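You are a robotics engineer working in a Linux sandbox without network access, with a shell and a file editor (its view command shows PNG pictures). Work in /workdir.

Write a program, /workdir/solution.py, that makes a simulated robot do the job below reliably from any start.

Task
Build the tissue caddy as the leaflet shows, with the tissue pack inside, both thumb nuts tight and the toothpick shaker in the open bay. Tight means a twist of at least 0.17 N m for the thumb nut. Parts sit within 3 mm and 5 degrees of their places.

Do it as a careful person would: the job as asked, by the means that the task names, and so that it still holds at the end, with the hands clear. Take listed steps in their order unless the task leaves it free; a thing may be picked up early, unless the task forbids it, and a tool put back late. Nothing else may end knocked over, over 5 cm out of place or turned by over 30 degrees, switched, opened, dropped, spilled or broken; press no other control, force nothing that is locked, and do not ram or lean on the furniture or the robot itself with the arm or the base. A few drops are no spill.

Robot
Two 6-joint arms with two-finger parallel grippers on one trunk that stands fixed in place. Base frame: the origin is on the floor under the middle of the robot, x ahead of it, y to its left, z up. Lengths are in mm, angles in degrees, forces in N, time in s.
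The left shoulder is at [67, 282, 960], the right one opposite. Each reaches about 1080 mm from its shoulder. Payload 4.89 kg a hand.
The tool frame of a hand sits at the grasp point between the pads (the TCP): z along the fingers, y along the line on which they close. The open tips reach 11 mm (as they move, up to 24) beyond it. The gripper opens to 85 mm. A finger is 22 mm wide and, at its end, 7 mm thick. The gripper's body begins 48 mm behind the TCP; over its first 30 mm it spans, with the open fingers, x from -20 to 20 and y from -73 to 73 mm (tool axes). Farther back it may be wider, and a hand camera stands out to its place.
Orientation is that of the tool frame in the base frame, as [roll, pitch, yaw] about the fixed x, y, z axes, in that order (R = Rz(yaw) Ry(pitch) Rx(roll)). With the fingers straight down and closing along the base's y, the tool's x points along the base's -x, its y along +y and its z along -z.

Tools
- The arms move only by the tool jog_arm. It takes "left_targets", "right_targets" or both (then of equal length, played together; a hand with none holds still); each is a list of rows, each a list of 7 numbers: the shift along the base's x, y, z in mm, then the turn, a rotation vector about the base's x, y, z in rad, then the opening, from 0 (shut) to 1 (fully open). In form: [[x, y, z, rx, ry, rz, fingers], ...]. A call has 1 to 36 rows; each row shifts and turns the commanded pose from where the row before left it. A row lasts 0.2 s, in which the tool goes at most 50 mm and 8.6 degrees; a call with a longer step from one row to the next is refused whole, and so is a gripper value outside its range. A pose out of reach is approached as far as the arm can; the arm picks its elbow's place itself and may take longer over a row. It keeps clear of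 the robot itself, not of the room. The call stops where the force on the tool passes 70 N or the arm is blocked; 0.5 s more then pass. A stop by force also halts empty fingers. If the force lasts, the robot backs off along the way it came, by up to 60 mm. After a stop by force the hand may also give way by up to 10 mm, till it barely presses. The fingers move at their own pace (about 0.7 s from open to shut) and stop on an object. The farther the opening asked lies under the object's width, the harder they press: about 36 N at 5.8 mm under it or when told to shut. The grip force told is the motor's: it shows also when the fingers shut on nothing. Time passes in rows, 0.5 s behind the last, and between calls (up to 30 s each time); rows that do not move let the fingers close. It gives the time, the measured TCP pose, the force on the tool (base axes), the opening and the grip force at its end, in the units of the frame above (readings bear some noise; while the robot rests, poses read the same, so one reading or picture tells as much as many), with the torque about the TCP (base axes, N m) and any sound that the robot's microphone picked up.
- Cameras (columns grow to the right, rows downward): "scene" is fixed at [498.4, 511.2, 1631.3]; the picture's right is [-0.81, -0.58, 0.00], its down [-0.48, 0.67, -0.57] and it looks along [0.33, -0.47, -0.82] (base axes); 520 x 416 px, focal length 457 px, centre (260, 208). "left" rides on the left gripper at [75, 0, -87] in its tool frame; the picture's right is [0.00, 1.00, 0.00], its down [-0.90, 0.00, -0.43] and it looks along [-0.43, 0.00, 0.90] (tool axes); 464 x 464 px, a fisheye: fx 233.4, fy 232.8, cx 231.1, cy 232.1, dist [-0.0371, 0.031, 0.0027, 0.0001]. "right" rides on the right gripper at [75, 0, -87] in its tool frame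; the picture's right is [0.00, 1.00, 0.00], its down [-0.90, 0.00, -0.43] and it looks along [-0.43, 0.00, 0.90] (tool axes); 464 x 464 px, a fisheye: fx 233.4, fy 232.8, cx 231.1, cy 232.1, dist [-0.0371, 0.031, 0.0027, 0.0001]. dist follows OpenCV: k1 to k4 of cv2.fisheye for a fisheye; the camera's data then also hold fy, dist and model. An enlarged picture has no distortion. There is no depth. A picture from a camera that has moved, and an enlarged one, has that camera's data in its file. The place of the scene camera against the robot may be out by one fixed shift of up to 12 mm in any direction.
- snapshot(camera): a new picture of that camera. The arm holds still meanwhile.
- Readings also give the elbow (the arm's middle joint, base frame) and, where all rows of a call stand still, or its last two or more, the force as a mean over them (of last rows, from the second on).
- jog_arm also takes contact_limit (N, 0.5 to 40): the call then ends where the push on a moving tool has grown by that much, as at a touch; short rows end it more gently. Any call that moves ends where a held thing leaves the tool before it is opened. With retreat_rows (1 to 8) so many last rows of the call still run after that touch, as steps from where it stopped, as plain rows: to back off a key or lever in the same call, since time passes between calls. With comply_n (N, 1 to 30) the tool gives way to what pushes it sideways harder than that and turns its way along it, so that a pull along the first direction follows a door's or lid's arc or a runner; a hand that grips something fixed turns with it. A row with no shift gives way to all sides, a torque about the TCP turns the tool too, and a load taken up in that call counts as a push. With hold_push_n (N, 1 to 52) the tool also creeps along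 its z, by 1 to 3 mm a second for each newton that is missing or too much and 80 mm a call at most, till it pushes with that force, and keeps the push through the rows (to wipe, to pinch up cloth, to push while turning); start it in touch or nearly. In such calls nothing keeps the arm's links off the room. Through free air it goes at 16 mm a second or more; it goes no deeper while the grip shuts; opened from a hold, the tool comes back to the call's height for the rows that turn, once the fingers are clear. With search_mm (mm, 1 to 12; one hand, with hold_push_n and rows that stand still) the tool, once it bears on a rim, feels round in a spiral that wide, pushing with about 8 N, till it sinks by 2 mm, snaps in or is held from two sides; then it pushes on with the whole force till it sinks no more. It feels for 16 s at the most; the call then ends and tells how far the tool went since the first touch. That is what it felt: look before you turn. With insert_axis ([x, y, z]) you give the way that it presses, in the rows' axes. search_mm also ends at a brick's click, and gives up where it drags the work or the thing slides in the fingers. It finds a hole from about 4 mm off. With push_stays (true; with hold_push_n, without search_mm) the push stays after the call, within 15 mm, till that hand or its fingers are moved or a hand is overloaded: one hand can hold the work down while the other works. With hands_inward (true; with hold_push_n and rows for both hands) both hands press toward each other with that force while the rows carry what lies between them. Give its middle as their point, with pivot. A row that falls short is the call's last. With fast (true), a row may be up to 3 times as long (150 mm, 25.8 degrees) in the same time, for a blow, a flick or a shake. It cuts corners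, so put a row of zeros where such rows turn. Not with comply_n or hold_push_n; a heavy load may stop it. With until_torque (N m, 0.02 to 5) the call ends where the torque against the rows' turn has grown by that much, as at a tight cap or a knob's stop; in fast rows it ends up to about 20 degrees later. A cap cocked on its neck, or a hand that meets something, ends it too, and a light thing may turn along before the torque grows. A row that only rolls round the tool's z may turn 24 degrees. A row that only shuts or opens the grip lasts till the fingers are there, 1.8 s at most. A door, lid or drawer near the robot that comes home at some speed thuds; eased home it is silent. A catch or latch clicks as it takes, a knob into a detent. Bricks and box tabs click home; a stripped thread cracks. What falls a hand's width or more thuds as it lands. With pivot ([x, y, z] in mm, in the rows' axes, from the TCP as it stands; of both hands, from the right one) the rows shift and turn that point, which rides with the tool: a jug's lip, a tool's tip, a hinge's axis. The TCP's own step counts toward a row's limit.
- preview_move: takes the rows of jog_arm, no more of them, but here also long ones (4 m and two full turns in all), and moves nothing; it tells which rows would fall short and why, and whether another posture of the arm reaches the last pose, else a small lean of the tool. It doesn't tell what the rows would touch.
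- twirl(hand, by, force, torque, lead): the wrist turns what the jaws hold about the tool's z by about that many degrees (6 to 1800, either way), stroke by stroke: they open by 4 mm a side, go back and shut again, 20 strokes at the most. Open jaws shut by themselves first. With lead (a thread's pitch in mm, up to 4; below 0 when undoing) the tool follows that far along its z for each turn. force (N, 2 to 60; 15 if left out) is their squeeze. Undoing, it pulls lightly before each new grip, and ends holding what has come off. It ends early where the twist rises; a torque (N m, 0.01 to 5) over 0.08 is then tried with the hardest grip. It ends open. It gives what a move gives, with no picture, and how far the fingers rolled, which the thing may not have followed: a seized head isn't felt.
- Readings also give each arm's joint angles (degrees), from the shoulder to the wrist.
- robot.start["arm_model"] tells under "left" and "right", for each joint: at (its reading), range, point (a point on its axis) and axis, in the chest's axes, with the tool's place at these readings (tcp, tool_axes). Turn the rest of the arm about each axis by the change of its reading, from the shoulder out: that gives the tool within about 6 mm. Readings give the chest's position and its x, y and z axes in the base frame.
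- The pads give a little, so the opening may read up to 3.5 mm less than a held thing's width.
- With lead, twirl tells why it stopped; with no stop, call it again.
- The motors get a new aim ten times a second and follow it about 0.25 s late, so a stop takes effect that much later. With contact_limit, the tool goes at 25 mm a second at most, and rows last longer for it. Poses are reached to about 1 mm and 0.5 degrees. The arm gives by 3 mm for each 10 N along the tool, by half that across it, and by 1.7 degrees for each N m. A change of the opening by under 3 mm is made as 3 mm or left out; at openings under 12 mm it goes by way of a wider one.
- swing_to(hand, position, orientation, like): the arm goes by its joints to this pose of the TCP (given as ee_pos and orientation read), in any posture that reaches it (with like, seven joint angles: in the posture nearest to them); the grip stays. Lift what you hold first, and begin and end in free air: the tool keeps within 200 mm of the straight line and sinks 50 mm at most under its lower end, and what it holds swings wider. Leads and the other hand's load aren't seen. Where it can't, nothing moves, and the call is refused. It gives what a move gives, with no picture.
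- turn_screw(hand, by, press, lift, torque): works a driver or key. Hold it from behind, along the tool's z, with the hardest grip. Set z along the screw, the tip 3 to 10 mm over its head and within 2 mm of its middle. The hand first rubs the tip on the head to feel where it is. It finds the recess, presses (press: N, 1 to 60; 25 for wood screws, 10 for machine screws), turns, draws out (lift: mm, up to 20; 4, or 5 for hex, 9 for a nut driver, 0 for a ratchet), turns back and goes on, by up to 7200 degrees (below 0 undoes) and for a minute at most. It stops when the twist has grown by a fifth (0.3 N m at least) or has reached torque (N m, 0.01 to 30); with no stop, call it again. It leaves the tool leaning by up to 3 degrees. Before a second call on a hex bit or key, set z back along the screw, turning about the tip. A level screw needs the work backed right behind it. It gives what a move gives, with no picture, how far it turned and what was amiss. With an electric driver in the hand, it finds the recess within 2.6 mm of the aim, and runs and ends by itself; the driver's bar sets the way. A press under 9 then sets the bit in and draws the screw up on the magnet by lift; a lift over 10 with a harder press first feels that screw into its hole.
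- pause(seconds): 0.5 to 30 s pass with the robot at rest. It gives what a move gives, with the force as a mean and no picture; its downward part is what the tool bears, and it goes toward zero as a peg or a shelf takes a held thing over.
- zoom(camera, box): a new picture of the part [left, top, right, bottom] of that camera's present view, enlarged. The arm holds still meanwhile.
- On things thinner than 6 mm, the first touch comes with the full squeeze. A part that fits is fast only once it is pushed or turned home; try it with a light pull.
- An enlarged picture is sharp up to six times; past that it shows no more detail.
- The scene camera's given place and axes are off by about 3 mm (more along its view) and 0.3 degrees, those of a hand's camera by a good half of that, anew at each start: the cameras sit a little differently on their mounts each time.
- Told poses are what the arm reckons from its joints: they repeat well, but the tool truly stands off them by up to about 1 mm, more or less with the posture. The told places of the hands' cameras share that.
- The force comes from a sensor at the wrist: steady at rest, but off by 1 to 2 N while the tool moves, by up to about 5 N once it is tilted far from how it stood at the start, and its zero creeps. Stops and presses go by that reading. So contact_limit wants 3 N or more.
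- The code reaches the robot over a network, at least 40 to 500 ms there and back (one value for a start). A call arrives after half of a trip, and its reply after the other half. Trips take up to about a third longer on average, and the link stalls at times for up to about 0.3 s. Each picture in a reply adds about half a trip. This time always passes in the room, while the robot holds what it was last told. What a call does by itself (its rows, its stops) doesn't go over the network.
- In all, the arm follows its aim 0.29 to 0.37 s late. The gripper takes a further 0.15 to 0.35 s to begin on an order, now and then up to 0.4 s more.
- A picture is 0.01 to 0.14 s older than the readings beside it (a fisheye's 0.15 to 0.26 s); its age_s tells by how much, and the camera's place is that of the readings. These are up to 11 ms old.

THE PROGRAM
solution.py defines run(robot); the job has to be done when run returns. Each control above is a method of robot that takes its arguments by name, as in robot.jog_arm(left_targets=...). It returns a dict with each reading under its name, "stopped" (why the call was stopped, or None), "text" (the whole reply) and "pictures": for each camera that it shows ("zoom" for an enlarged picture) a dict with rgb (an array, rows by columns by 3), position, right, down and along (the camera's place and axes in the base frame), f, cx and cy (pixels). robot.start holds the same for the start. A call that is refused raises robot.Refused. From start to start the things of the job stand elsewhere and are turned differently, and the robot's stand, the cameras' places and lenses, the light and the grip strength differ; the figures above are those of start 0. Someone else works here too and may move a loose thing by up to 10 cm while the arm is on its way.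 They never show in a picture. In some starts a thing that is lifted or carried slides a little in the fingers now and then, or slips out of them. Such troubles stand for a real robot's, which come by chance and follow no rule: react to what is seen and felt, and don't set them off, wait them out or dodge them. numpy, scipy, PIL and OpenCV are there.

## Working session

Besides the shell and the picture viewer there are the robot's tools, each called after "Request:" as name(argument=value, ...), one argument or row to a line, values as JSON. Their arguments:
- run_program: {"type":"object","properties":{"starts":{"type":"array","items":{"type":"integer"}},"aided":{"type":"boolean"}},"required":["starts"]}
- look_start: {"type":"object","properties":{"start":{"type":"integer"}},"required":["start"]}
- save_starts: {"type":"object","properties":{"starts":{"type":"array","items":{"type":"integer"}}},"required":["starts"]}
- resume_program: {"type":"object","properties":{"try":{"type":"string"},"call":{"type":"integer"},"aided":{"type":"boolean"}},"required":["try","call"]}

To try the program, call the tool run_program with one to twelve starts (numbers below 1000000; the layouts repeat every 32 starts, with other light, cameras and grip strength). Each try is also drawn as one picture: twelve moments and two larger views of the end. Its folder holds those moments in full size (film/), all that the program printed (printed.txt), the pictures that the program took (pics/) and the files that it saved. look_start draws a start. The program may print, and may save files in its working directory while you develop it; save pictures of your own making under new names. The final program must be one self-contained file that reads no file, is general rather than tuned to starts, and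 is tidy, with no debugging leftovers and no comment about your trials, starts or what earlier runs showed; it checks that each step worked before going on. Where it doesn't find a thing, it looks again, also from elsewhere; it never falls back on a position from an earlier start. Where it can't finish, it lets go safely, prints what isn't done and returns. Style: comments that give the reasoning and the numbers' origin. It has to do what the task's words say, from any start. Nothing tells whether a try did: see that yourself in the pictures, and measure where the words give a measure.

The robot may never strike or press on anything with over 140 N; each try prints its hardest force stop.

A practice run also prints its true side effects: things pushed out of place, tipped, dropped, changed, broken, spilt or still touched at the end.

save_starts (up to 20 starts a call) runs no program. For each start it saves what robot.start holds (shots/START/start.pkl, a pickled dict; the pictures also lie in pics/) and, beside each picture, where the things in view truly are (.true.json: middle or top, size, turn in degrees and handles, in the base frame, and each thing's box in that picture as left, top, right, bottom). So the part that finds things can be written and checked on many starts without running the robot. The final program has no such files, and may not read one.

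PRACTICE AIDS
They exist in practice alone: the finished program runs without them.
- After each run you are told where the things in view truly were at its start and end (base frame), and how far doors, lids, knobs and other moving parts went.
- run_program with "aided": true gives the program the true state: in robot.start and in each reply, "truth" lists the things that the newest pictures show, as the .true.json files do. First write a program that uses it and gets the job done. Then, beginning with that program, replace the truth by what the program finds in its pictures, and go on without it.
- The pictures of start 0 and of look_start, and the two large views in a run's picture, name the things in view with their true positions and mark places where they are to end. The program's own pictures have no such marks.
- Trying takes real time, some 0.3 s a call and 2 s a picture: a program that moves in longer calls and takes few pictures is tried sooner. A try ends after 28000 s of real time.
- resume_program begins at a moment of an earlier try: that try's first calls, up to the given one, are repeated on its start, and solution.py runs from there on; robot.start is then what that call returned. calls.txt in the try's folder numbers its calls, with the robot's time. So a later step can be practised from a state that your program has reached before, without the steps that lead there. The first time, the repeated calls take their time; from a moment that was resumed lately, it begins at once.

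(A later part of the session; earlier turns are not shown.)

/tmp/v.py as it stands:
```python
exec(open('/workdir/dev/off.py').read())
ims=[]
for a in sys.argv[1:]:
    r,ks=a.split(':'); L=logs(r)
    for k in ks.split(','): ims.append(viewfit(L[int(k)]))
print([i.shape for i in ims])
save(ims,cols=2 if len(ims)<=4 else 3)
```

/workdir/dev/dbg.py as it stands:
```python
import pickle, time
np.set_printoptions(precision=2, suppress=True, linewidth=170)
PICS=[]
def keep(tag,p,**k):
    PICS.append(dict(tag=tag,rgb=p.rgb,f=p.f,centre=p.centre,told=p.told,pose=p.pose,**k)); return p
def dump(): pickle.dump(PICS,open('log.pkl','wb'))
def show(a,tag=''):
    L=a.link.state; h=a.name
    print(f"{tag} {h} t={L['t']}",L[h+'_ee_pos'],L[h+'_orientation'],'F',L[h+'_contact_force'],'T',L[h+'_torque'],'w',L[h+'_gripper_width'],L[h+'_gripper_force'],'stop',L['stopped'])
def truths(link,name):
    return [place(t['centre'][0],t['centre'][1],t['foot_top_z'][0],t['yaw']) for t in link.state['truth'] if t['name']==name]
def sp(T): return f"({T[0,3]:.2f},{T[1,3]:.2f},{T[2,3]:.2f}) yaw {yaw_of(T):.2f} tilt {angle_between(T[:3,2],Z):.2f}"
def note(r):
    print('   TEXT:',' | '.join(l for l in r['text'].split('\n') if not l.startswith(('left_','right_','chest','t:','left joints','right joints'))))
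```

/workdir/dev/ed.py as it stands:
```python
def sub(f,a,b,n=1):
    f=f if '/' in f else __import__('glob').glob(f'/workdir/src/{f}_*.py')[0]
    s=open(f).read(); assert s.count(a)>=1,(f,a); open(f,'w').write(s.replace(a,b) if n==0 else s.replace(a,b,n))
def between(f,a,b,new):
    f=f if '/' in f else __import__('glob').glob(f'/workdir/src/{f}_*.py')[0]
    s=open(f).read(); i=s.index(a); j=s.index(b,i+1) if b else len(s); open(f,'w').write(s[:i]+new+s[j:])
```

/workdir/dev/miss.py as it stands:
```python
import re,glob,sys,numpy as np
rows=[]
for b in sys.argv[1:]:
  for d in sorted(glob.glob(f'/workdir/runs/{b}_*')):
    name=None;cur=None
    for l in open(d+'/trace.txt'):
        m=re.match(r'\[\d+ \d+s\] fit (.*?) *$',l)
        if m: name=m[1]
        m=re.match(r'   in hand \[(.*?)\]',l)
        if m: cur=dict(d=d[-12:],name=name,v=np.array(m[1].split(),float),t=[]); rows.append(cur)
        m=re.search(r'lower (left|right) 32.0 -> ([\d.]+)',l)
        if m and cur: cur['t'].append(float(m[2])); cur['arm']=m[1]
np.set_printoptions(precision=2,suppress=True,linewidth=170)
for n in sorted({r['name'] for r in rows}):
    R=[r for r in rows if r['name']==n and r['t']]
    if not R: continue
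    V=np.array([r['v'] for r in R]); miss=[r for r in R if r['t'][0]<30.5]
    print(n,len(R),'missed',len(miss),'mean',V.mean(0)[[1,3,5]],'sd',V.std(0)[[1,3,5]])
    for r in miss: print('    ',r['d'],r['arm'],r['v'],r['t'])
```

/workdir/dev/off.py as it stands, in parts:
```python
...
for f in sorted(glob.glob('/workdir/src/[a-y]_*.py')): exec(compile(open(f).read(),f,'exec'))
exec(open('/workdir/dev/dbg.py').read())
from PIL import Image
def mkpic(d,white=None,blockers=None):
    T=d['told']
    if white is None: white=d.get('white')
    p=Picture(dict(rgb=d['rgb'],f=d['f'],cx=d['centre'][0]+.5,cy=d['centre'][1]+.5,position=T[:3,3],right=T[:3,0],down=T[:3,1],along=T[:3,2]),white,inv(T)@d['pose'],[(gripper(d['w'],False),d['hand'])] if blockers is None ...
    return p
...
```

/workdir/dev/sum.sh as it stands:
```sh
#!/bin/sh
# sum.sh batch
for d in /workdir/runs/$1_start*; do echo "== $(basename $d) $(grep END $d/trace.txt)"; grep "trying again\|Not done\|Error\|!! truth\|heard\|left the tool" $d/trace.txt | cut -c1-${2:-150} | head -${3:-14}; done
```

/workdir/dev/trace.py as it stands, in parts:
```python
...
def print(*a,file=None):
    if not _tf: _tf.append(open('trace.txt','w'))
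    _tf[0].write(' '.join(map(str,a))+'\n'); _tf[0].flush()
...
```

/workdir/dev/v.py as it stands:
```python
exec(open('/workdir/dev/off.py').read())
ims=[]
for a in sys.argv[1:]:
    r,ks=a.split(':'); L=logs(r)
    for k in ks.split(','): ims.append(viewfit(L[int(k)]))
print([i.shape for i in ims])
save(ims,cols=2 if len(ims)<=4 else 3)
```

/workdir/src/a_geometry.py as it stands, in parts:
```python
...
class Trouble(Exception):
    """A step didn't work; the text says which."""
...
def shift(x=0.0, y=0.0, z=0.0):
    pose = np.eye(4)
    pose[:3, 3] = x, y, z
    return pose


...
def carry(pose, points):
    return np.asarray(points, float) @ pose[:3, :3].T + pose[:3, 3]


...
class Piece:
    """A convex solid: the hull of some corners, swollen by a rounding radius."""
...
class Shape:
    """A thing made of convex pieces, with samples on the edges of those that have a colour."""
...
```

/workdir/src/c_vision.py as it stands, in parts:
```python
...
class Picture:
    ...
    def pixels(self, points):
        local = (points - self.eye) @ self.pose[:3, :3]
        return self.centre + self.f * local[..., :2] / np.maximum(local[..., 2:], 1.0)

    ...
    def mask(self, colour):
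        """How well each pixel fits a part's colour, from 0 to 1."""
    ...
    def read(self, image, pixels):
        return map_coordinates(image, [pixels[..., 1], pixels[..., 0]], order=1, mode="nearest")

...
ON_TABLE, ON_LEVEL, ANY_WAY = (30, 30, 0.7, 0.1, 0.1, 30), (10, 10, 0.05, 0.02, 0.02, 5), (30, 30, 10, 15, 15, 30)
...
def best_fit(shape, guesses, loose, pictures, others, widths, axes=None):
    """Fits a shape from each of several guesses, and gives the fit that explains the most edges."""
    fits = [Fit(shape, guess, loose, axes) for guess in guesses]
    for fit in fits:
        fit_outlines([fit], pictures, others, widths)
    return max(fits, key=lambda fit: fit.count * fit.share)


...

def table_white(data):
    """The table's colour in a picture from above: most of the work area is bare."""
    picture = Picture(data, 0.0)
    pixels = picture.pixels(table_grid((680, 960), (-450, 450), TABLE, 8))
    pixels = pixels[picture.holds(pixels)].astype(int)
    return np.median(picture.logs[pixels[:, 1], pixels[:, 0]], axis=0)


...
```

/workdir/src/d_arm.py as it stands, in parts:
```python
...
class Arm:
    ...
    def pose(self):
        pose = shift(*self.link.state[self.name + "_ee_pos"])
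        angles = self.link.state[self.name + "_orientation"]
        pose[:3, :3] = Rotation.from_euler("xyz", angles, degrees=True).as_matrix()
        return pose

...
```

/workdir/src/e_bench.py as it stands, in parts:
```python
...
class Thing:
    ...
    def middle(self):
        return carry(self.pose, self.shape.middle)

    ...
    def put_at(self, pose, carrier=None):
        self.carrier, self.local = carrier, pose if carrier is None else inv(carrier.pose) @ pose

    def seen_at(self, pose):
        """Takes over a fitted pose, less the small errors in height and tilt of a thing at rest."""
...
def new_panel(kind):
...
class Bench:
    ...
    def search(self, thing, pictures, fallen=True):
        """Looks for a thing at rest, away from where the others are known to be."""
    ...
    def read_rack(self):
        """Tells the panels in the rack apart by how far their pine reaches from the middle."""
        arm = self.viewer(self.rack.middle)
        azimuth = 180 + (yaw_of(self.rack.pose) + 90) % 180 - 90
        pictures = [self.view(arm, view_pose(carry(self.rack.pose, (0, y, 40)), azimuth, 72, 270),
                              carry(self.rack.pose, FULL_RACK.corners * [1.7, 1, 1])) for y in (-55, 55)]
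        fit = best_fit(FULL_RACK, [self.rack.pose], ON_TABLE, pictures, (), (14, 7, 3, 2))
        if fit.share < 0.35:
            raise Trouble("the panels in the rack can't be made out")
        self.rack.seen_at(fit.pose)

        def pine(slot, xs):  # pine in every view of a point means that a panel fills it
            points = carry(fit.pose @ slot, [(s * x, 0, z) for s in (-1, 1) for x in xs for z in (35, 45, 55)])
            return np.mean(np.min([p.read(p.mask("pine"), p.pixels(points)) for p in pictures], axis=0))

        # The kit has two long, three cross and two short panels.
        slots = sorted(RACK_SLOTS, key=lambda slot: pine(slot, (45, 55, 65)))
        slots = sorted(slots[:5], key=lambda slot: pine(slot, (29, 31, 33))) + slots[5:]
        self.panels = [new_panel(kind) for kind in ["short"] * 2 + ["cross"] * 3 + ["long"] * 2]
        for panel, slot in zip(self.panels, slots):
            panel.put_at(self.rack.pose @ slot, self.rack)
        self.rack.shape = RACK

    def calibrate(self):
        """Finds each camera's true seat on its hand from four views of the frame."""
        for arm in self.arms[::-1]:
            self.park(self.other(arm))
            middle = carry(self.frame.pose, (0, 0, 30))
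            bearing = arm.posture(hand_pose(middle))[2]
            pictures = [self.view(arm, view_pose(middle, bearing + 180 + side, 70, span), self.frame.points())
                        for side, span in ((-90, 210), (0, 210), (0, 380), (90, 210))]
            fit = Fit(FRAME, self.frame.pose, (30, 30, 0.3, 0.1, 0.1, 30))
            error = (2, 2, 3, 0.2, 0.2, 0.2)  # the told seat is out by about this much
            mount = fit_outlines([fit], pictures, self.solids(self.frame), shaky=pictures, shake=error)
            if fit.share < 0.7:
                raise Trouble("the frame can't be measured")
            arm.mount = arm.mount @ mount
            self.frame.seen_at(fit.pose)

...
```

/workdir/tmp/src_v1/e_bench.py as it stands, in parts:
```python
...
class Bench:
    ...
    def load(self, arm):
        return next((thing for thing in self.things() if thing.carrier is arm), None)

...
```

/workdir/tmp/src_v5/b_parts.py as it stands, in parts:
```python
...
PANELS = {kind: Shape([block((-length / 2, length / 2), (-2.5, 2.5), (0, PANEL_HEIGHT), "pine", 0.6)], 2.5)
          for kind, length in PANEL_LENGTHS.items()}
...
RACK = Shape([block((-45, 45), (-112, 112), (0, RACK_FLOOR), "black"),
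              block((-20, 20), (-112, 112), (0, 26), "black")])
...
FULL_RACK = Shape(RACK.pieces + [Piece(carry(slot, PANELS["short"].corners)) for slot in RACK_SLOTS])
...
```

```bash
cd /workdir && sh dev/sum.sh 031 140 12; python3 dev/miss.py 031 | grep -v "right \[.* 3[0-9]\.\| -3[0-9]\."
```

```text
== 031_start128 END [489 1465s] 132 pictures, cpu 58
    [92 212s] jog_arm >> stopped in row 4 (left hand): the held thing left the tool; the commanded pose is now the measured one
trying again: the left arm was stopped: stopped in row 4 (left hand): the held thing left the tool; the commanded pose is now the measured o
      !! truth cross panel [905. 252. 779.] yaw 12.0 tilt 0 off [  0.72  -0.52 -23.76] -0
    [287 654s] jog_arm >> heard: thud | stopped in row 6 (right hand): the held thing left the tool; the commanded pose is now the measured 
trying again: the right arm was stopped: stopped in row 6 (right hand): the held thing left the tool; the commanded pose is now the measured
      !! truth lid [ 919. -240.  752.] yaw -62.0 tilt 10 off [  44.37   19.69 -121.06] -3
      !! truth lid [ 918. -240.  752.] yaw -62.0 tilt 10 off [-0.87  0.7   8.  ] 0
      !! truth lid [821. 118. 869.] yaw -66.0 tilt 9 off [-0.66 -0.24  8.04] -0
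      !! truth lid [821. 119. 869.] yaw -66.0 tilt 9 off [-0.66  0.76  8.04] -0
    [357 960s] jog_arm >> stopped in row 5 (right hand): the held thing left the tool; the commanded pose is now the measured one
trying again: the right arm was stopped: stopped in row 5 (right hand): the held thing left the tool; the commanded pose is now the measured
      !! truth thumb nut [929.  -2. 747.] yaw 140.0 tilt 180 off [ -20.11   31.18 -103.1 ] 0
== 031_start129 END [420 1247s] 111 pictures, cpu 49
== 031_start130 END [484 1524s] 124 pictures, cpu 75
trying again: the tissue pack isn't seen in its place
      !! truth thumb nut [626. -84. 747.] yaw 151.0 tilt 0 off [-62.28  56.38  -0.5 ] 0
trying again: the thumb nut isn't where it was
== 031_start131 END [373 1045s] 98 pictures, cpu 29
== 031_start132 END [415 1128s] 109 pictures, cpu 45
      !! truth frame [ 910. -130.  787.] yaw -125.0 tilt 0 off [-4.95  1.09  0.  ] 0
      !! truth lid [ 960. -388.  756.] yaw -61.0 tilt 0 off [-4.67  2.08 -0.  ] 1
      !! truth thumb nut [1000.   29.  747.] yaw -177.0 tilt 0 off [-6.62  0.4  -0.5 ] 0
== 031_start133 END [358 1017s] 91 pictures, cpu 24
      !! truth shaker [953. 264. 783.] yaw 91.0 tilt 0 off [ 5.9   0.12 -0.  ] 0
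      !! truth rack [787. 181. 753.] yaw -81.0 tilt 0 off [ 0.03 -6.21  0.  ] 0
== 031_start134 END [444 1153s] 115 pictures, cpu 48
      !! truth thumb nut [ 815. -238.  747.] yaw 66.0 tilt 0 off [-31.42 -38.45  -0.5 ] 0
trying again: the thumb nut isn't where it was
== 031_start135 END [418 1216s] 111 pictures, cpu 34
      !! truth rack [767. 241. 753.] yaw -90.0 tilt 0 off [0.21 6.35 0.  ] -1
      !! truth frame [773. -19. 787.] yaw 87.0 tilt 0 off [6.64 0.25 0.  ] -1
trying again: the cross panel doesn't go home
      !! truth cross panel [701. 420. 943.] yaw 0.0 tilt 0 off [-0.05 -0.1  -7.79] 0
      !! truth cross panel [777.  86. 880.] yaw -3.0 tilt 0 off [-0.19  0.57 -7.69] -0
    [320 717s] jog_arm >> stopped in row 5 (right hand): the held thing left the tool; the commanded pose is now the measured one
trying again: the right arm was stopped: stopped in row 5 (right hand): the held thing left the tool; the commanded pose is now the measured
      !! truth thumb nut [667. -47. 747.] yaw -77.0 tilt 0 off [   0.52    1.78 -103.7 ] 0
      !! truth shaker [778.  56. 905.] yaw 135.0 tilt 0 off [-0.81  2.95  4.81] 0
== 031_start136 END [426 1384s] 111 pictures, cpu 32
      !! truth frame [ 749. -105.  787.] yaw -112.0 tilt 0 off [ 40.29 -23.78   0.  ] -22
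      !! truth long panel [675. -54. 883.] yaw -89.0 tilt 1 off [ 0.04 -0.42 -5.77] -0
    [246 604s] jog_arm >> stopped in row 4 (left hand): the held thing left the tool; the commanded pose is now the measured one
trying again: the left arm was stopped: stopped in row 4 (left hand): the held thing left the tool; the commanded pose is now the measured o
      !! truth short panel [743. 104. 779.] yaw -10.0 tilt 0 off [-12.57 -96.97   0.25] -1
trying again: the thread doesn't take the thumb nut
== 031_start137 END [164 386s] 67 pictures, cpu 22
      !! truth rack [860. 257. 753.] yaw -60.0 tilt 0 off [-5.89 11.08  0.  ] -0
      !! truth cross panel [908. 174. 779.] yaw 30.0 tilt 0 off [ 22.74 -38.98   0.25] -0
      !! truth cross panel [860. 257. 779.] yaw 30.0 tilt 0 off [  6.88 -11.32   0.25] -0
      !! truth cross panel [828. 312. 779.] yaw 30.0 tilt 0 off [-25.12  43.68   0.25] -0
      !! truth long panel [812. 340. 779.] yaw 30.0 tilt 0 off [-8.98 16.34  0.25] -0
      !! truth long panel [876. 229. 779.] yaw 30.0 tilt 0 off [ 38.95 -66.99   0.25] -0
      !! truth short panel [892. 202. 779.] yaw 30.0 tilt 0 off [-9.34 16.7   0.25] -0
      !! truth short panel [844. 285. 779.] yaw 30.0 tilt 0 off [-57.34  99.7    0.25] -0
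trying again: the cross panel isn't where it was
trying again: there is no way to move the cross panel
trying again: there is no way to move the cross panel
trying again: there is no way to move the cross panel
== 031_start138 END [372 1060s] 97 pictures, cpu 29
      !! truth thumb nut [664. 222. 747.] yaw 1.0 tilt 0 off [ 0.46 -5.21 -0.5 ] 0
      !! truth tissue pack [ 702. -395.  765.] yaw -74.0 tilt 0 off [ 41.52 -89.23  -0.  ] 0
trying again: the tissue pack isn't where it was
== 031_start141 END [387 1185s] 97 pictures, cpu 24
      !! truth tissue pack [ 797. -263.  765.] yaw 88.0 tilt 0 off [ 21.08 -55.48  -0.  ] -0
trying again: the tissue pack isn't where it was
cross panel 34 missed 2 mean [ 0.    0.   -0.01] sd [0.38 0.04 0.05]
     031_start132 left [ 0.93 -0.19 57.91 -0.04  0.52 -0.03] [26.2, 31.8]
     031_start141 left [-1.24 -0.6  60.48 -0.03 -0.13 -0.02] [26.4, 31.7]
lid 11 missed 11 mean [26.13  0.66 -0.05] sd [18.81  2.51  0.12]
long panel 22 missed 0 mean [ 0.02 -0.   -0.05] sd [0.43 0.04 0.07]
shaker 11 missed 0 mean [-0.17  1.01  5.31] sd [ 0.33  6.45 27.51]
short panel 22 missed 0 mean [ 0.13  0.   -0.  ] sd [0.37 0.03 0.02]
tissue pack 11 missed 0 mean [-0.18  0.05  0.  ] sd [0.68 0.06 0.  ]
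```

```bash
cd /workdir && head -24 runs/031_start137/trace.txt | cut -c1-220; python3 dev/v.py 031_start137:0,1,2,3
```

```text
[0 0s] survey 
      locate walnut273 p[0, 1] ['872,-9,742,107 s0.91 0.93', '872,-9,742,107 s0.90 0.93', '872,-9,742,-73 s0.85 0.82']
      locate walnut194 p[0, 1] ['928,-295,753,95 s0.86 0.84', '928,-295,753,95 s0.68 0.84', '1110,-93,752,93 s0.34 0.55']
      locate black251 p[0, 1] ['866,246,740,30 s0.67 0.42', '866,246,740,30 s0.40 0.42']
      locate blue131 p[0, 1] ['779,-270,741,141 s0.34 0.95']
      locate green103 p[0, 1] ['648,104,740,-1 s0.94 0.68', '648,104,740,12 s0.93 0.67']
      locate brass36 p[0, 1] ['719,85,741,-0 s0.69 0.88', '719,85,741,-0 s0.69 0.88', '618,33,741,-0 s0.70 0.79']
      locate brass36 p[0, 1] ['618,33,741,-0 s0.70 0.79', '618,33,741,-0 s0.61 0.78']
[6 10s] read_rack 
      !! truth rack [860. 257. 753.] yaw -60.0 tilt 0 off [-5.89 11.08  0.  ] -0
      best black251 p[2, 3] 0.57 n159 d [ 3.27 -5.27 -1.28 -0.01  0.04 -0.26]
[11 23s] calibrate 
      !! truth cross panel [908. 174. 779.] yaw 30.0 tilt 0 off [ 22.74 -38.98   0.25] -0
      !! truth cross panel [860. 257. 779.] yaw 30.0 tilt 0 off [  6.88 -11.32   0.25] -0
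      !! truth cross panel [828. 312. 779.] yaw 30.0 tilt 0 off [-25.12  43.68   0.25] -0
      !! truth long panel [812. 340. 779.] yaw 30.0 tilt 0 off [-8.98 16.34  0.25] -0
      !! truth long panel [876. 229. 779.] yaw 30.0 tilt 0 off [ 38.95 -66.99   0.25] -0
      !! truth short panel [892. 202. 779.] yaw 30.0 tilt 0 off [-9.34 16.7   0.25] -0
      !! truth short panel [844. 285. 779.] yaw 30.0 tilt 0 off [-57.34  99.7    0.25] -0
      fit walnut273 p[4, 5, 6, 7] 0.93 n1004 d [ 1.51 -2.22  0.03  0.    0.01 -0.11] [-1.1  -0.49  3.82  0.05 -0.19  0.06]
      fit walnut273 p[8, 9, 10, 11] 0.92 n980 d [-0.11  0.79 -0.01 -0.04 -0.03  0.08] [ 0.65  0.4  -0.95 -0.1   0.09  0.04]
   mount [ 0.65  0.4  -0.95 -0.1   0.09  0.04] [-1.1  -0.49  3.82  0.05 -0.19  0.06] (873.67,-10.20,740.00) yaw 107.19 tilt 0.00
[29 61s] bring_frame 
   grasp frame   right [ 866.48 -122.33  816.06] (17.189887033094465, array([-0., -0.,  0.])) goal (773.67,-30.20,740.00) yaw 59.19 tilt 0.00
[(464, 464, 3), (464, 464, 3), (464, 464, 3), (464, 464, 3)]
```

View /workdir/tmp/a.png

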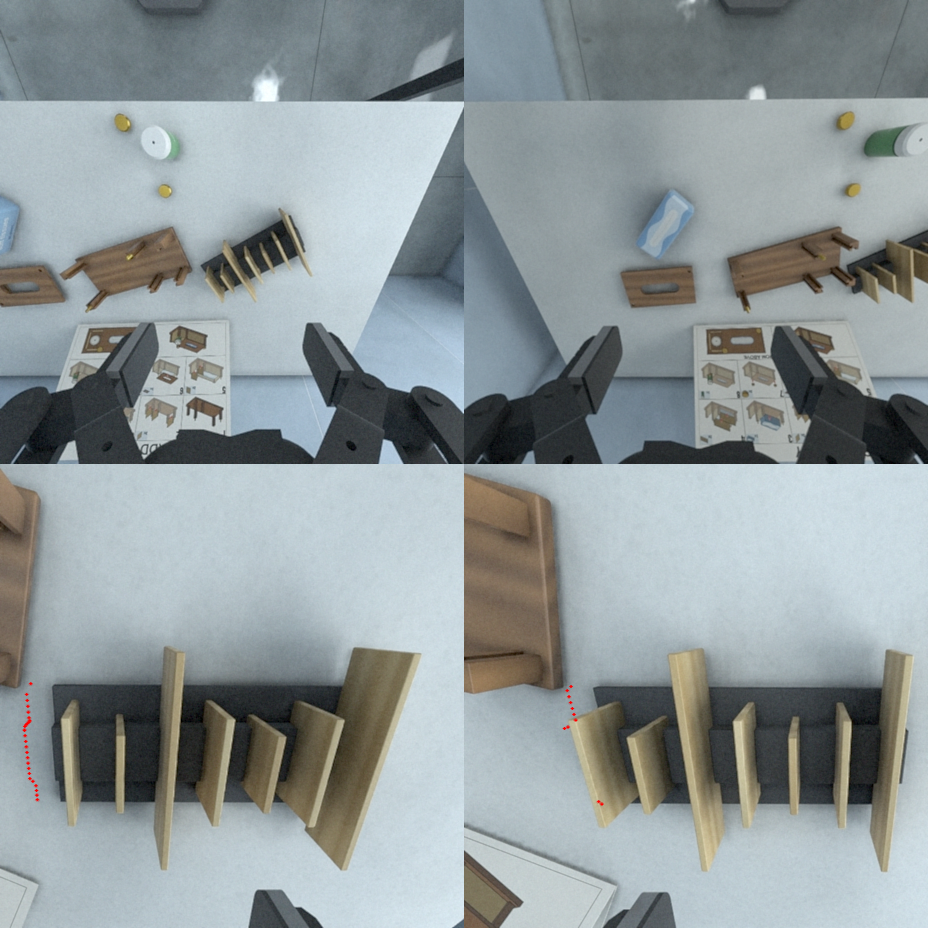

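```bash
cd /workdir && cat > tmp/e.py <<'EOF'
import sys; sys.path.insert(0,'/workdir/dev')
from ed import *
between('e','''        fit = best_fit(FULL_RACK''','''    def calibrate''','''        kinds, slots, fit = sort_panels(self.rack.pose, pictures)
        if fit.share < 0.55:
            self.doubted.add(self.rack)
            raise Trouble("the panels in the rack can't be made out")
        self.rack.seen_at(fit.pose)
        self.rack.shape, self.panels = RACK, [new_panel(kind) for kind in kinds]
        for panel, slot in zip(self.panels, slots):
            panel.put_at(self.rack.pose @ slot, self.rack)

''')
sub('e','''        """Tells the panels in the rack apart by how far their pine reaches from the middle."""
''','''        """Finds which panel stands in which slot."""
''')
sub('c','''def table_white(''','''def sort_panels(rack, pictures):
    """Tells the panels in a rack apart by how far their pine reaches from the middle.

    Gives their kinds, their slots and a Fit of them all together, which has the rack's pose."""
    def pine(pose, xs):  # pine in every view of a point means that a panel fills it
        points = carry(pose, [(side * x, 0, z) for side in (-1, 1) for x in xs for z in (35, 45, 55)])
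        return np.mean(np.min([p.read(p.mask("pine"), p.pixels(points)) for p in pictures], axis=0))

    def filled(pose):
        return sum(pine(pose @ slot, (5, 20)) - pine(pose @ slot @ shift(y=y), (5, 20)) / 2
                   for slot in RACK_SLOTS for y in (-10, 10))

    # The rack's ends are mostly hidden, so the panels tell where it is along its length.
    rack = best_fit(FULL_RACK, [rack], ON_TABLE, pictures, (), (14, 7, 3, 2)).pose
    rack = max((rack @ shift(y=y) for y in range(-48, 49)), key=filled)
    slots = sorted(RACK_SLOTS, key=lambda slot: pine(rack @ slot, (45, 55, 65)))
    slots = sorted(slots[:5], key=lambda slot: pine(rack @ slot, (29, 31, 33))) + slots[5:]
    kinds = ["short"] * 2 + ["cross"] * 3 + ["long"] * 2
    pieces = [Piece(carry(slot, PANELS[kind].corners), "pine", 0.6) for kind, slot in zip(kinds, slots)]
    return kinds, slots, best_fit(Shape(pieces + RACK.pieces[1:]), [rack], ON_TABLE, pictures, (), (8, 4, 3))


def table_white(''')
sub('c','Shape(pieces + RACK.pieces[1:])','Shape(pieces + [Piece(piece.corners) for piece in RACK.pieces])')
EOF
python3 tmp/e.py; cat > tmp/t.py <<'EOF'
exec(open('/workdir/dev/off.py').read())
import re
for d in sorted(glob.glob('/workdir/runs/02[59]_*')+glob.glob('/workdir/runs/031_*')):
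    tr=open(d+'/trace.txt').read(); m=re.search(r'best black251 p\[(\d+), (\d+)\]',tr); L=pickle.load(open(d+'/log.pkl','rb'))
    a,b=L[int(m[1])],L[int(m[2])]; R=[p for n,p in a['things'] if n=='rack'][0]
    kinds,slots,fit=sort_panels(R,[mkpic(a),mkpic(b)])
    T=[t for t in a['truth']+b['truth'] if 'panel' in t['name'] and 'stand' not in t['name']]
    err=max(min(np.linalg.norm(carry(fit.pose@s,(0,0,30.75))-t['centre']) for t in T if t['name'].startswith(k)) for k,s in zip(kinds,slots))
    print(d[-8:],f'{fit.share:.2f} {err:.1f}',end=' | ')
EOF
time python3 tmp/t.py
```

```text
_start64 0.97 1.9 | _start65 0.94 3.1 | _start66 0.97 4.7 | _start67 0.94 5.0 | _start68 0.94 3.1 | _start69 0.99 2.9 | _start70 0.94 3.0 | _start71 0.97 2.7 | _start72 0.99 2.5 | _start73 0.98 1.1 | _start74 0.91 3.2 | _start75 0.98 4.5 | start104 0.97 2.6 | start105 0.97 1.5 | start106 0.94 2.2 | start107 0.98 3.7 | start108 0.95 3.8 | start109 0.98 2.2 | start110 0.99 4.3 | start111 0.98 5.1 | _start76 0.95 2.0 | _start77 0.98 5.3 | _start78 0.94 4.0 | _start79 0.95 2.7 | start128 0.96 2.8 | start129 0.98 5.7 | start130 0.97 4.8 | start131 0.95 2.8 | start132 0.94 4.2 | start133 0.98 1.3 | start134 0.92 2.3 | start135 0.96 1.8 | start136 0.98 3.3 | start137 0.99 1.9 | start138 0.93 4.3 | start141 0.99 3.0 | 
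real	0m14.578s
user	0m12.331s
sys	0m1.518s
```

```bash
cd /workdir; ls; wc -l src/*; cat mk.sh; cat src/a_geometry.py src/b_parts.py
```

```text
dev
mk.sh
mont.py
pics
runs
shots
solution.py
src
start0
tmp
   205 src/a_geometry.py
    76 src/b_parts.py
   339 src/c_vision.py
   206 src/d_arm.py
   352 src/e_bench.py
   424 src/f_handling.py
   298 src/g_build.py
     9 src/z_run.py
  1909 total
#!/bin/sh
# mk.sh [dev|final] [replacement for z_run.py]
cd /workdir
if [ "$1" = final ]; then cat src/[a-z]_*.py > solution.py; else cat src/[a-y]_*.py ${2:-src/z_run.py} dev/trace.py > solution.py; fi
python3 -c "import solution"
"""Builds the tissue caddy that the leaflet shows."""
import dataclasses
import functools
import math
import re

import cv2
import numpy as np
from scipy.ndimage import gaussian_filter, gaussian_filter1d, map_coordinates
from scipy.optimize import least_squares
from scipy.sparse import csr_matrix
from scipy.sparse.csgraph import dijkstra
from scipy.spatial import ConvexHull
from scipy.spatial.transform import Rotation

# --------------------------------------------------------------------------------------------
# Poses are 4 x 4 matrices; lengths are in mm and angles in degrees.
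# --------------------------------------------------------------------------------------------

X, Y, Z = np.eye(3)
inv = np.linalg.inv


class Trouble(Exception):
    """A step didn't work; the text says which."""


def unit(v):
    return v / np.maximum(np.linalg.norm(v, axis=-1, keepdims=True), 1e-12)


def dots(a, b):
    return (a * b).sum(-1)


def wrap(angle):
    return (angle + 180) % 360 - 180


def shift(x=0.0, y=0.0, z=0.0):
    pose = np.eye(4)
    pose[:3, 3] = x, y, z
    return pose


def turn(vector):
    """The turn about a vector, by its length."""
    pose = np.eye(4)
    pose[:3, :3] = cv2.Rodrigues(np.radians(np.asarray(vector, float)))[0]
    return pose


def place(x, y, z, yaw=0.0):
    return shift(x, y, z) @ turn(Z * yaw)


def nudge(step):
    """The pose of six numbers: a shift and a turn vector."""
    return shift(*step[:3]) @ turn(step[3:])


def steps_of(pose):
    """The six numbers of a pose, as nudge takes them."""
    return np.r_[pose[:3, 3], Rotation.from_matrix(pose[:3, :3]).as_rotvec(degrees=True)]


def carry(pose, points):
    return np.asarray(points, float) @ pose[:3, :3].T + pose[:3, 3]


def yaw_of(pose):
    return math.degrees(math.atan2(pose[1, 0], pose[0, 0]))


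def level_place(pose):
    return np.r_[pose[:2, 3], yaw_of(pose)]


def heading(yaw):
    return turn(Z * yaw)[:3, 0]


def angle_between(a, b):
    return math.degrees(math.acos(np.clip(unit(a) @ unit(b), -1, 1)))


def tilt_of(pose):
    return angle_between(pose[:3, 2], Z)


def distance(a, b):
    return float(np.linalg.norm(a[:3, 3] - b[:3, 3]))


DOWN = turn(Y * 180)  # fingers straight down, closing along y, the camera on the -x side


def hand_pose(position, yaw=0.0, lean=(0.0, 0.0, 0.0)):
    """Fingers down, turned by yaw and then leaned by a level turn vector."""
    return shift(*position) @ turn(lean) @ turn(Z * yaw) @ DOWN


def yaw_and_lean(pose):
    """Undoes hand_pose."""
    axis = np.cross(-Z, pose[:3, 2])
    lean = unit(axis) * angle_between(-Z, pose[:3, 2])
    return yaw_of(turn(-lean) @ pose @ DOWN), lean


class Piece:
    """A convex solid: the hull of some corners, swollen by a rounding radius."""

    def __init__(self, corners, colour=None, radius=0.0):
        self.corners, self.colour, self.radius = np.asarray(corners, float), colour, radius
        self.hull = ConvexHull(self.corners)
        self.planes = np.unique(self.hull.equations.round(5), axis=0) - [0, 0, 0, radius]

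    def edge_samples(self, pitch):
        """Points on the edges, each with the edge's direction and its two faces' normals."""
        normals, samples = self.hull.equations[:, :3], []
        for face, others in enumerate(self.hull.neighbors):
            for k, other in enumerate(others):
                if other > face and normals[face] @ normals[other] < 0.9999:
                    a, b = self.corners[np.delete(self.hull.simplices[face], k)]
                    count = max(1, round(np.linalg.norm(b - a) / pitch))
                    samples += [(a + (b - a) * (i + 0.5) / count, unit(b - a),
                                 normals[face], normals[other]) for i in range(count)]
        return np.array(samples)

    def entry(self, origin, rays):
        """At which multiple of each ray the solid begins; inf for rays that miss it."""
        slope = rays @ self.planes[:, :3].T
        slope[np.abs(slope) < 1e-9] = 1e-9
        at = -(self.planes[:, :3] @ origin + self.planes[:, 3]) / slope
        first = np.where(slope < 0, at, -np.inf).max(-1)
        last = np.where(slope > 0, at, np.inf).min(-1)
        return np.where((first < last) & (last > 0), first, np.inf)

    def gap(self, points):
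        """A lower bound on the points' distances from the solid; below 0 inside it."""
        return (points @ self.planes[:, :3].T + self.planes[:, 3]).max(-1)


def block(xs, ys, zs, colour=None, radius=0.0):
    spans = [(min(span) + radius, max(span) - radius) for span in (xs, ys, zs)]
    return Piece([(x, y, z) for x in spans[0] for y in spans[1] for z in spans[2]], colour, radius)


def lathe(profile, colour=None, at=(0.0, 0.0), sides=24):
    """A round solid about an upright axis, from (radius, height) pairs."""
    angles = np.arange(sides) * 2 * np.pi / sides
    return Piece([(at[0] + r * math.cos(a), at[1] + r * math.sin(a), z)
                  for r, z in profile for a in angles], colour)


class Shape:
    """A thing made of convex pieces, with samples on the edges of those that have a colour."""

    def __init__(self, pieces, pitch=4.0):
        self.pieces = pieces
        self.corners = np.concatenate([piece.corners for piece in pieces])
        self.swell = np.concatenate([[piece.radius] * len(piece.corners) for piece in pieces])
        self.skin = np.concatenate([self.corners] + [piece.edge_samples(9)[:, 0] for piece in pieces])
        self.middle = (self.corners.min(0) + self.corners.max(0)) / 2
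        self.size = np.linalg.norm(np.ptp(self.corners, axis=0))
        sampled = {k: piece.edge_samples(pitch) for k, piece in enumerate(pieces) if piece.colour}
        self.colour = pieces[min(sampled)].colour if sampled else None
        if sampled:
            self.edges = np.concatenate(list(sampled.values()))
            self.owners = np.concatenate([[k] * len(edges) for k, edges in sampled.items()])
            self.radii = np.array([pieces[k].radius for k in self.owners])

    def span(self, direction):
        """Where the shape begins and ends along one of its own directions."""
        along = self.corners @ direction
        return np.array([(along - self.swell).min(), (along + self.swell).max()])

    def entries(self, pose, origin, rays):
        origin, rays = carry(inv(pose), origin), rays @ pose[:3, :3]
        return np.array([piece.entry(origin, rays) for piece in self.pieces])

    def gap(self, pose, points):
        points = carry(inv(pose), points)
        return np.min([piece.gap(points) for piece in self.pieces], axis=0)


def obscured(eye, points, others, colour=None):
    """Which points lie behind one of the others, given as (shape, pose), or before one of this colour."""
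    hit = np.zeros(points.shape[:-1], bool)
    for shape, pose in others:
        hit |= shape.entries(pose, eye, points - eye).min(0) < (np.inf if colour and shape.colour == colour else 1)
    return hit


def clearance(shape, pose, others, enough=30.0):
    """The least gap between a shape and the others, given as (shape, pose); enough at the most."""
    points, least = carry(pose, shape.skin), enough
    low, high = points.min(0) - enough, points.max(0) + enough
    for other, at in others:
        theirs = carry(at, other.skin)
        if (theirs.max(0) > low).all() and (theirs.min(0) < high).all():
            least = min(least, other.gap(at, points).min(), shape.gap(pose, theirs).min())
    return least


# --------------------------------------------------------------------------------------------
# The kit and the gripper, as measured in close pictures and by touch. Each shape has its origin
# in the middle of its underside and x along its length.
# --------------------------------------------------------------------------------------------

TABLE = 740.0
FLOOR, RIM, STUD_TIP = 16.0, 78.0, 95.0  # the frame's base, posts and studs end at these heights
POST_XS, POST_Y = (-105.0, 45.0, 105.0), 40.0
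STUDS = ((-105.0, -40.0), (45.0, 40.0))
PANEL_HEIGHT, PANEL_LENGTHS = 61.5, {"cross": 71.0, "long": 141.0, "short": 51.0}
PANEL_SEATS = {"cross": [place(x, 0, FLOOR, 90) for x in POST_XS],
               "long": [place(-30, y, FLOOR) for y in (-POST_Y, POST_Y)],
               "short": [place(75, y, FLOOR) for y in (-POST_Y, POST_Y)]}
PACK_SEAT, LID_SEAT, SHAKER_SEAT = shift(-30, 0, FLOOR), shift(-30, 0, RIM), shift(75, 0, FLOOR)
RACK_FLOOR, RACK_PITCH = 8.0, 32.0
LID_THICKNESS, LID_REST = 8.0, 12.0
PACK_HEIGHT, NUT_HEIGHT, SHAKER_HEIGHT = 50.0, 15.0, 86.0

FRAME = Shape(
    [block((-119, 119), (-54, 54), (2, FLOOR), "walnut", 1.5)]  # it stands on low feet
    + [block((x - 8, x + 8), (y - 8, y + 8), (FLOOR - 1, RIM), "walnut", 0.6)
       for x in POST_XS for y in (-POST_Y, POST_Y)]
    + [lathe([(3, RIM), (3, STUD_TIP - 2), (2.2, STUD_TIP)], None, at, 8) for at in STUDS])
PANELS = {kind: Shape([block((-length / 2, length / 2), (-2.5, 2.5), (0, PANEL_HEIGHT), "pine", 0.6)], 2.5)
          for kind, length in PANEL_LENGTHS.items()}
RACK_SLOTS = [shift(0, RACK_PITCH * k, RACK_FLOOR) for k in range(-3, 4)]
RACK = Shape([block((-45, 45), (-112, 112), (0, RACK_FLOOR), "black"),
              block((-20, 20), (-112, 112), (0, 26), "black")])
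# Whichever panel stands in a slot, it hides at least as much of the rack as a short one does.
FULL_RACK = Shape(RACK.pieces + [Piece(carry(slot, PANELS["short"].corners)) for slot in RACK_SLOTS])
LID = Shape([block((-83, 83), (14, 50), (0, LID_THICKNESS), "walnut"),
             block((-83, 83), (-50, -14), (0, LID_THICKNESS), "walnut"),
             block((-83, -46), (-50, 50), (0, LID_THICKNESS), "walnut"),
             block((46, 83), (-50, 50), (0, LID_THICKNESS), "walnut")])
CLOSED_FRAME = Shape(FRAME.pieces + [Piece(carry(LID_SEAT, piece.corners), "walnut") for piece in LID.pieces])
PACK = Shape([block((-61, 61), (-28, 28), (0, PACK_HEIGHT), "blue", 4.0)])
# A nut is a disc on a boss. Its side mirrors its surroundings; only the top is sure to be plain brass.
DISC_PROFILE, BOSS_PROFILE = [(10.4, 3.9), (11.3, 4.8), (11.3, 13)], [(5.8, 0), (6.5, 0.7), (6.5, 4.5)]
TOP_PROFILE = [(11.5, 13), (11.5, 14), (10.3, NUT_HEIGHT)]
NUT = Shape([lathe(TOP_PROFILE, "brass", sides=40), lathe(DISC_PROFILE, sides=16), lathe(BOSS_PROFILE, sides=12)])
NUT_BODY = Shape([lathe(DISC_PROFILE[:2] + TOP_PROFILE[1:], "dull brass"), lathe(BOSS_PROFILE, "dull brass", sides=16)])
# Between the pads the top's chamfer mirrors them, and the flat face is all that shows.
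NUT_FACE = Shape([lathe([(10.3, 14.5), (10.3, NUT_HEIGHT)], "brass", sides=40), lathe([(9, 5), (9, 14)], sides=12)])
CAP_PROFILE = [(20, 68), (20, 83), (17, SHAKER_HEIGHT)]
SHAKER = Shape([lathe([(16, 0), (19, 3), (19, 68)], "green"), lathe(CAP_PROFILE)], 3.0)
SHAKER_CAP = Shape([lathe(CAP_PROFILE, "white")], 3.0)  # all that shows of it in the dark bay
LID_STAND = Shape([block((side * 42, side * 65), (-29, 29), (0, LID_REST)) for side in (-1, 1)])
STUD = Shape([lathe([(3, 0), (3, 7), (2.2, 9)], "brass", sides=16)], 1.5)  # the part above the lid
# An A3 sheet that leans back by 26 degrees, from the middle of its foot, with the room behind it.
LEAFLET = Shape([Piece([(x, y, z) for y in (-215, 215) for x, z in ((-8, 0), (122, 270), (200, 0))])])

CAMERA_ON_HAND = shift(75, 0, -87) @ turn(Y * -25.5) @ turn(Z * 90)  # right, down, along


def tip_reach(width):
    """How far the fingertips lie beyond the TCP: 11 mm open and 24 mm shut, on an arc between."""
    return 24.2 - 13.2 * (max(width - 8, 0) / 77) ** 2


def gripper(width, camera=True):
    """The hand in its tool frame, a little oversize."""
    return gripper_shape(round(width), camera)


@functools.cache
def gripper_shape(width, camera):
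    tip, half = tip_reach(width), width / 2
    pieces = [block((-51, 51), (-51, 51), (-300, -75)), block((-22, 22), (-40, 40), (-75, -48))]
    for side in (-1, 1):  # a pad, and the links behind it
        pieces.append(block((-11, 11), (side * half, side * (half + 7.5)), (tip - 38, tip)))
        pieces.append(Piece([(sx * x, side * y, z) for sx in (-1, 1) for x, y, z in (
            (9, half + 7, tip - 16), (9, half + 13, tip - 20), (14, half + 20, tip - 42),
            (20, half + 3, tip - 44), (14, half + 33, tip - 58), (14, 70, -78), (20, 5, -78))]))
    return Shape(pieces + [block((38, 100), (-24, 24), (-135, -78))] * camera)
```

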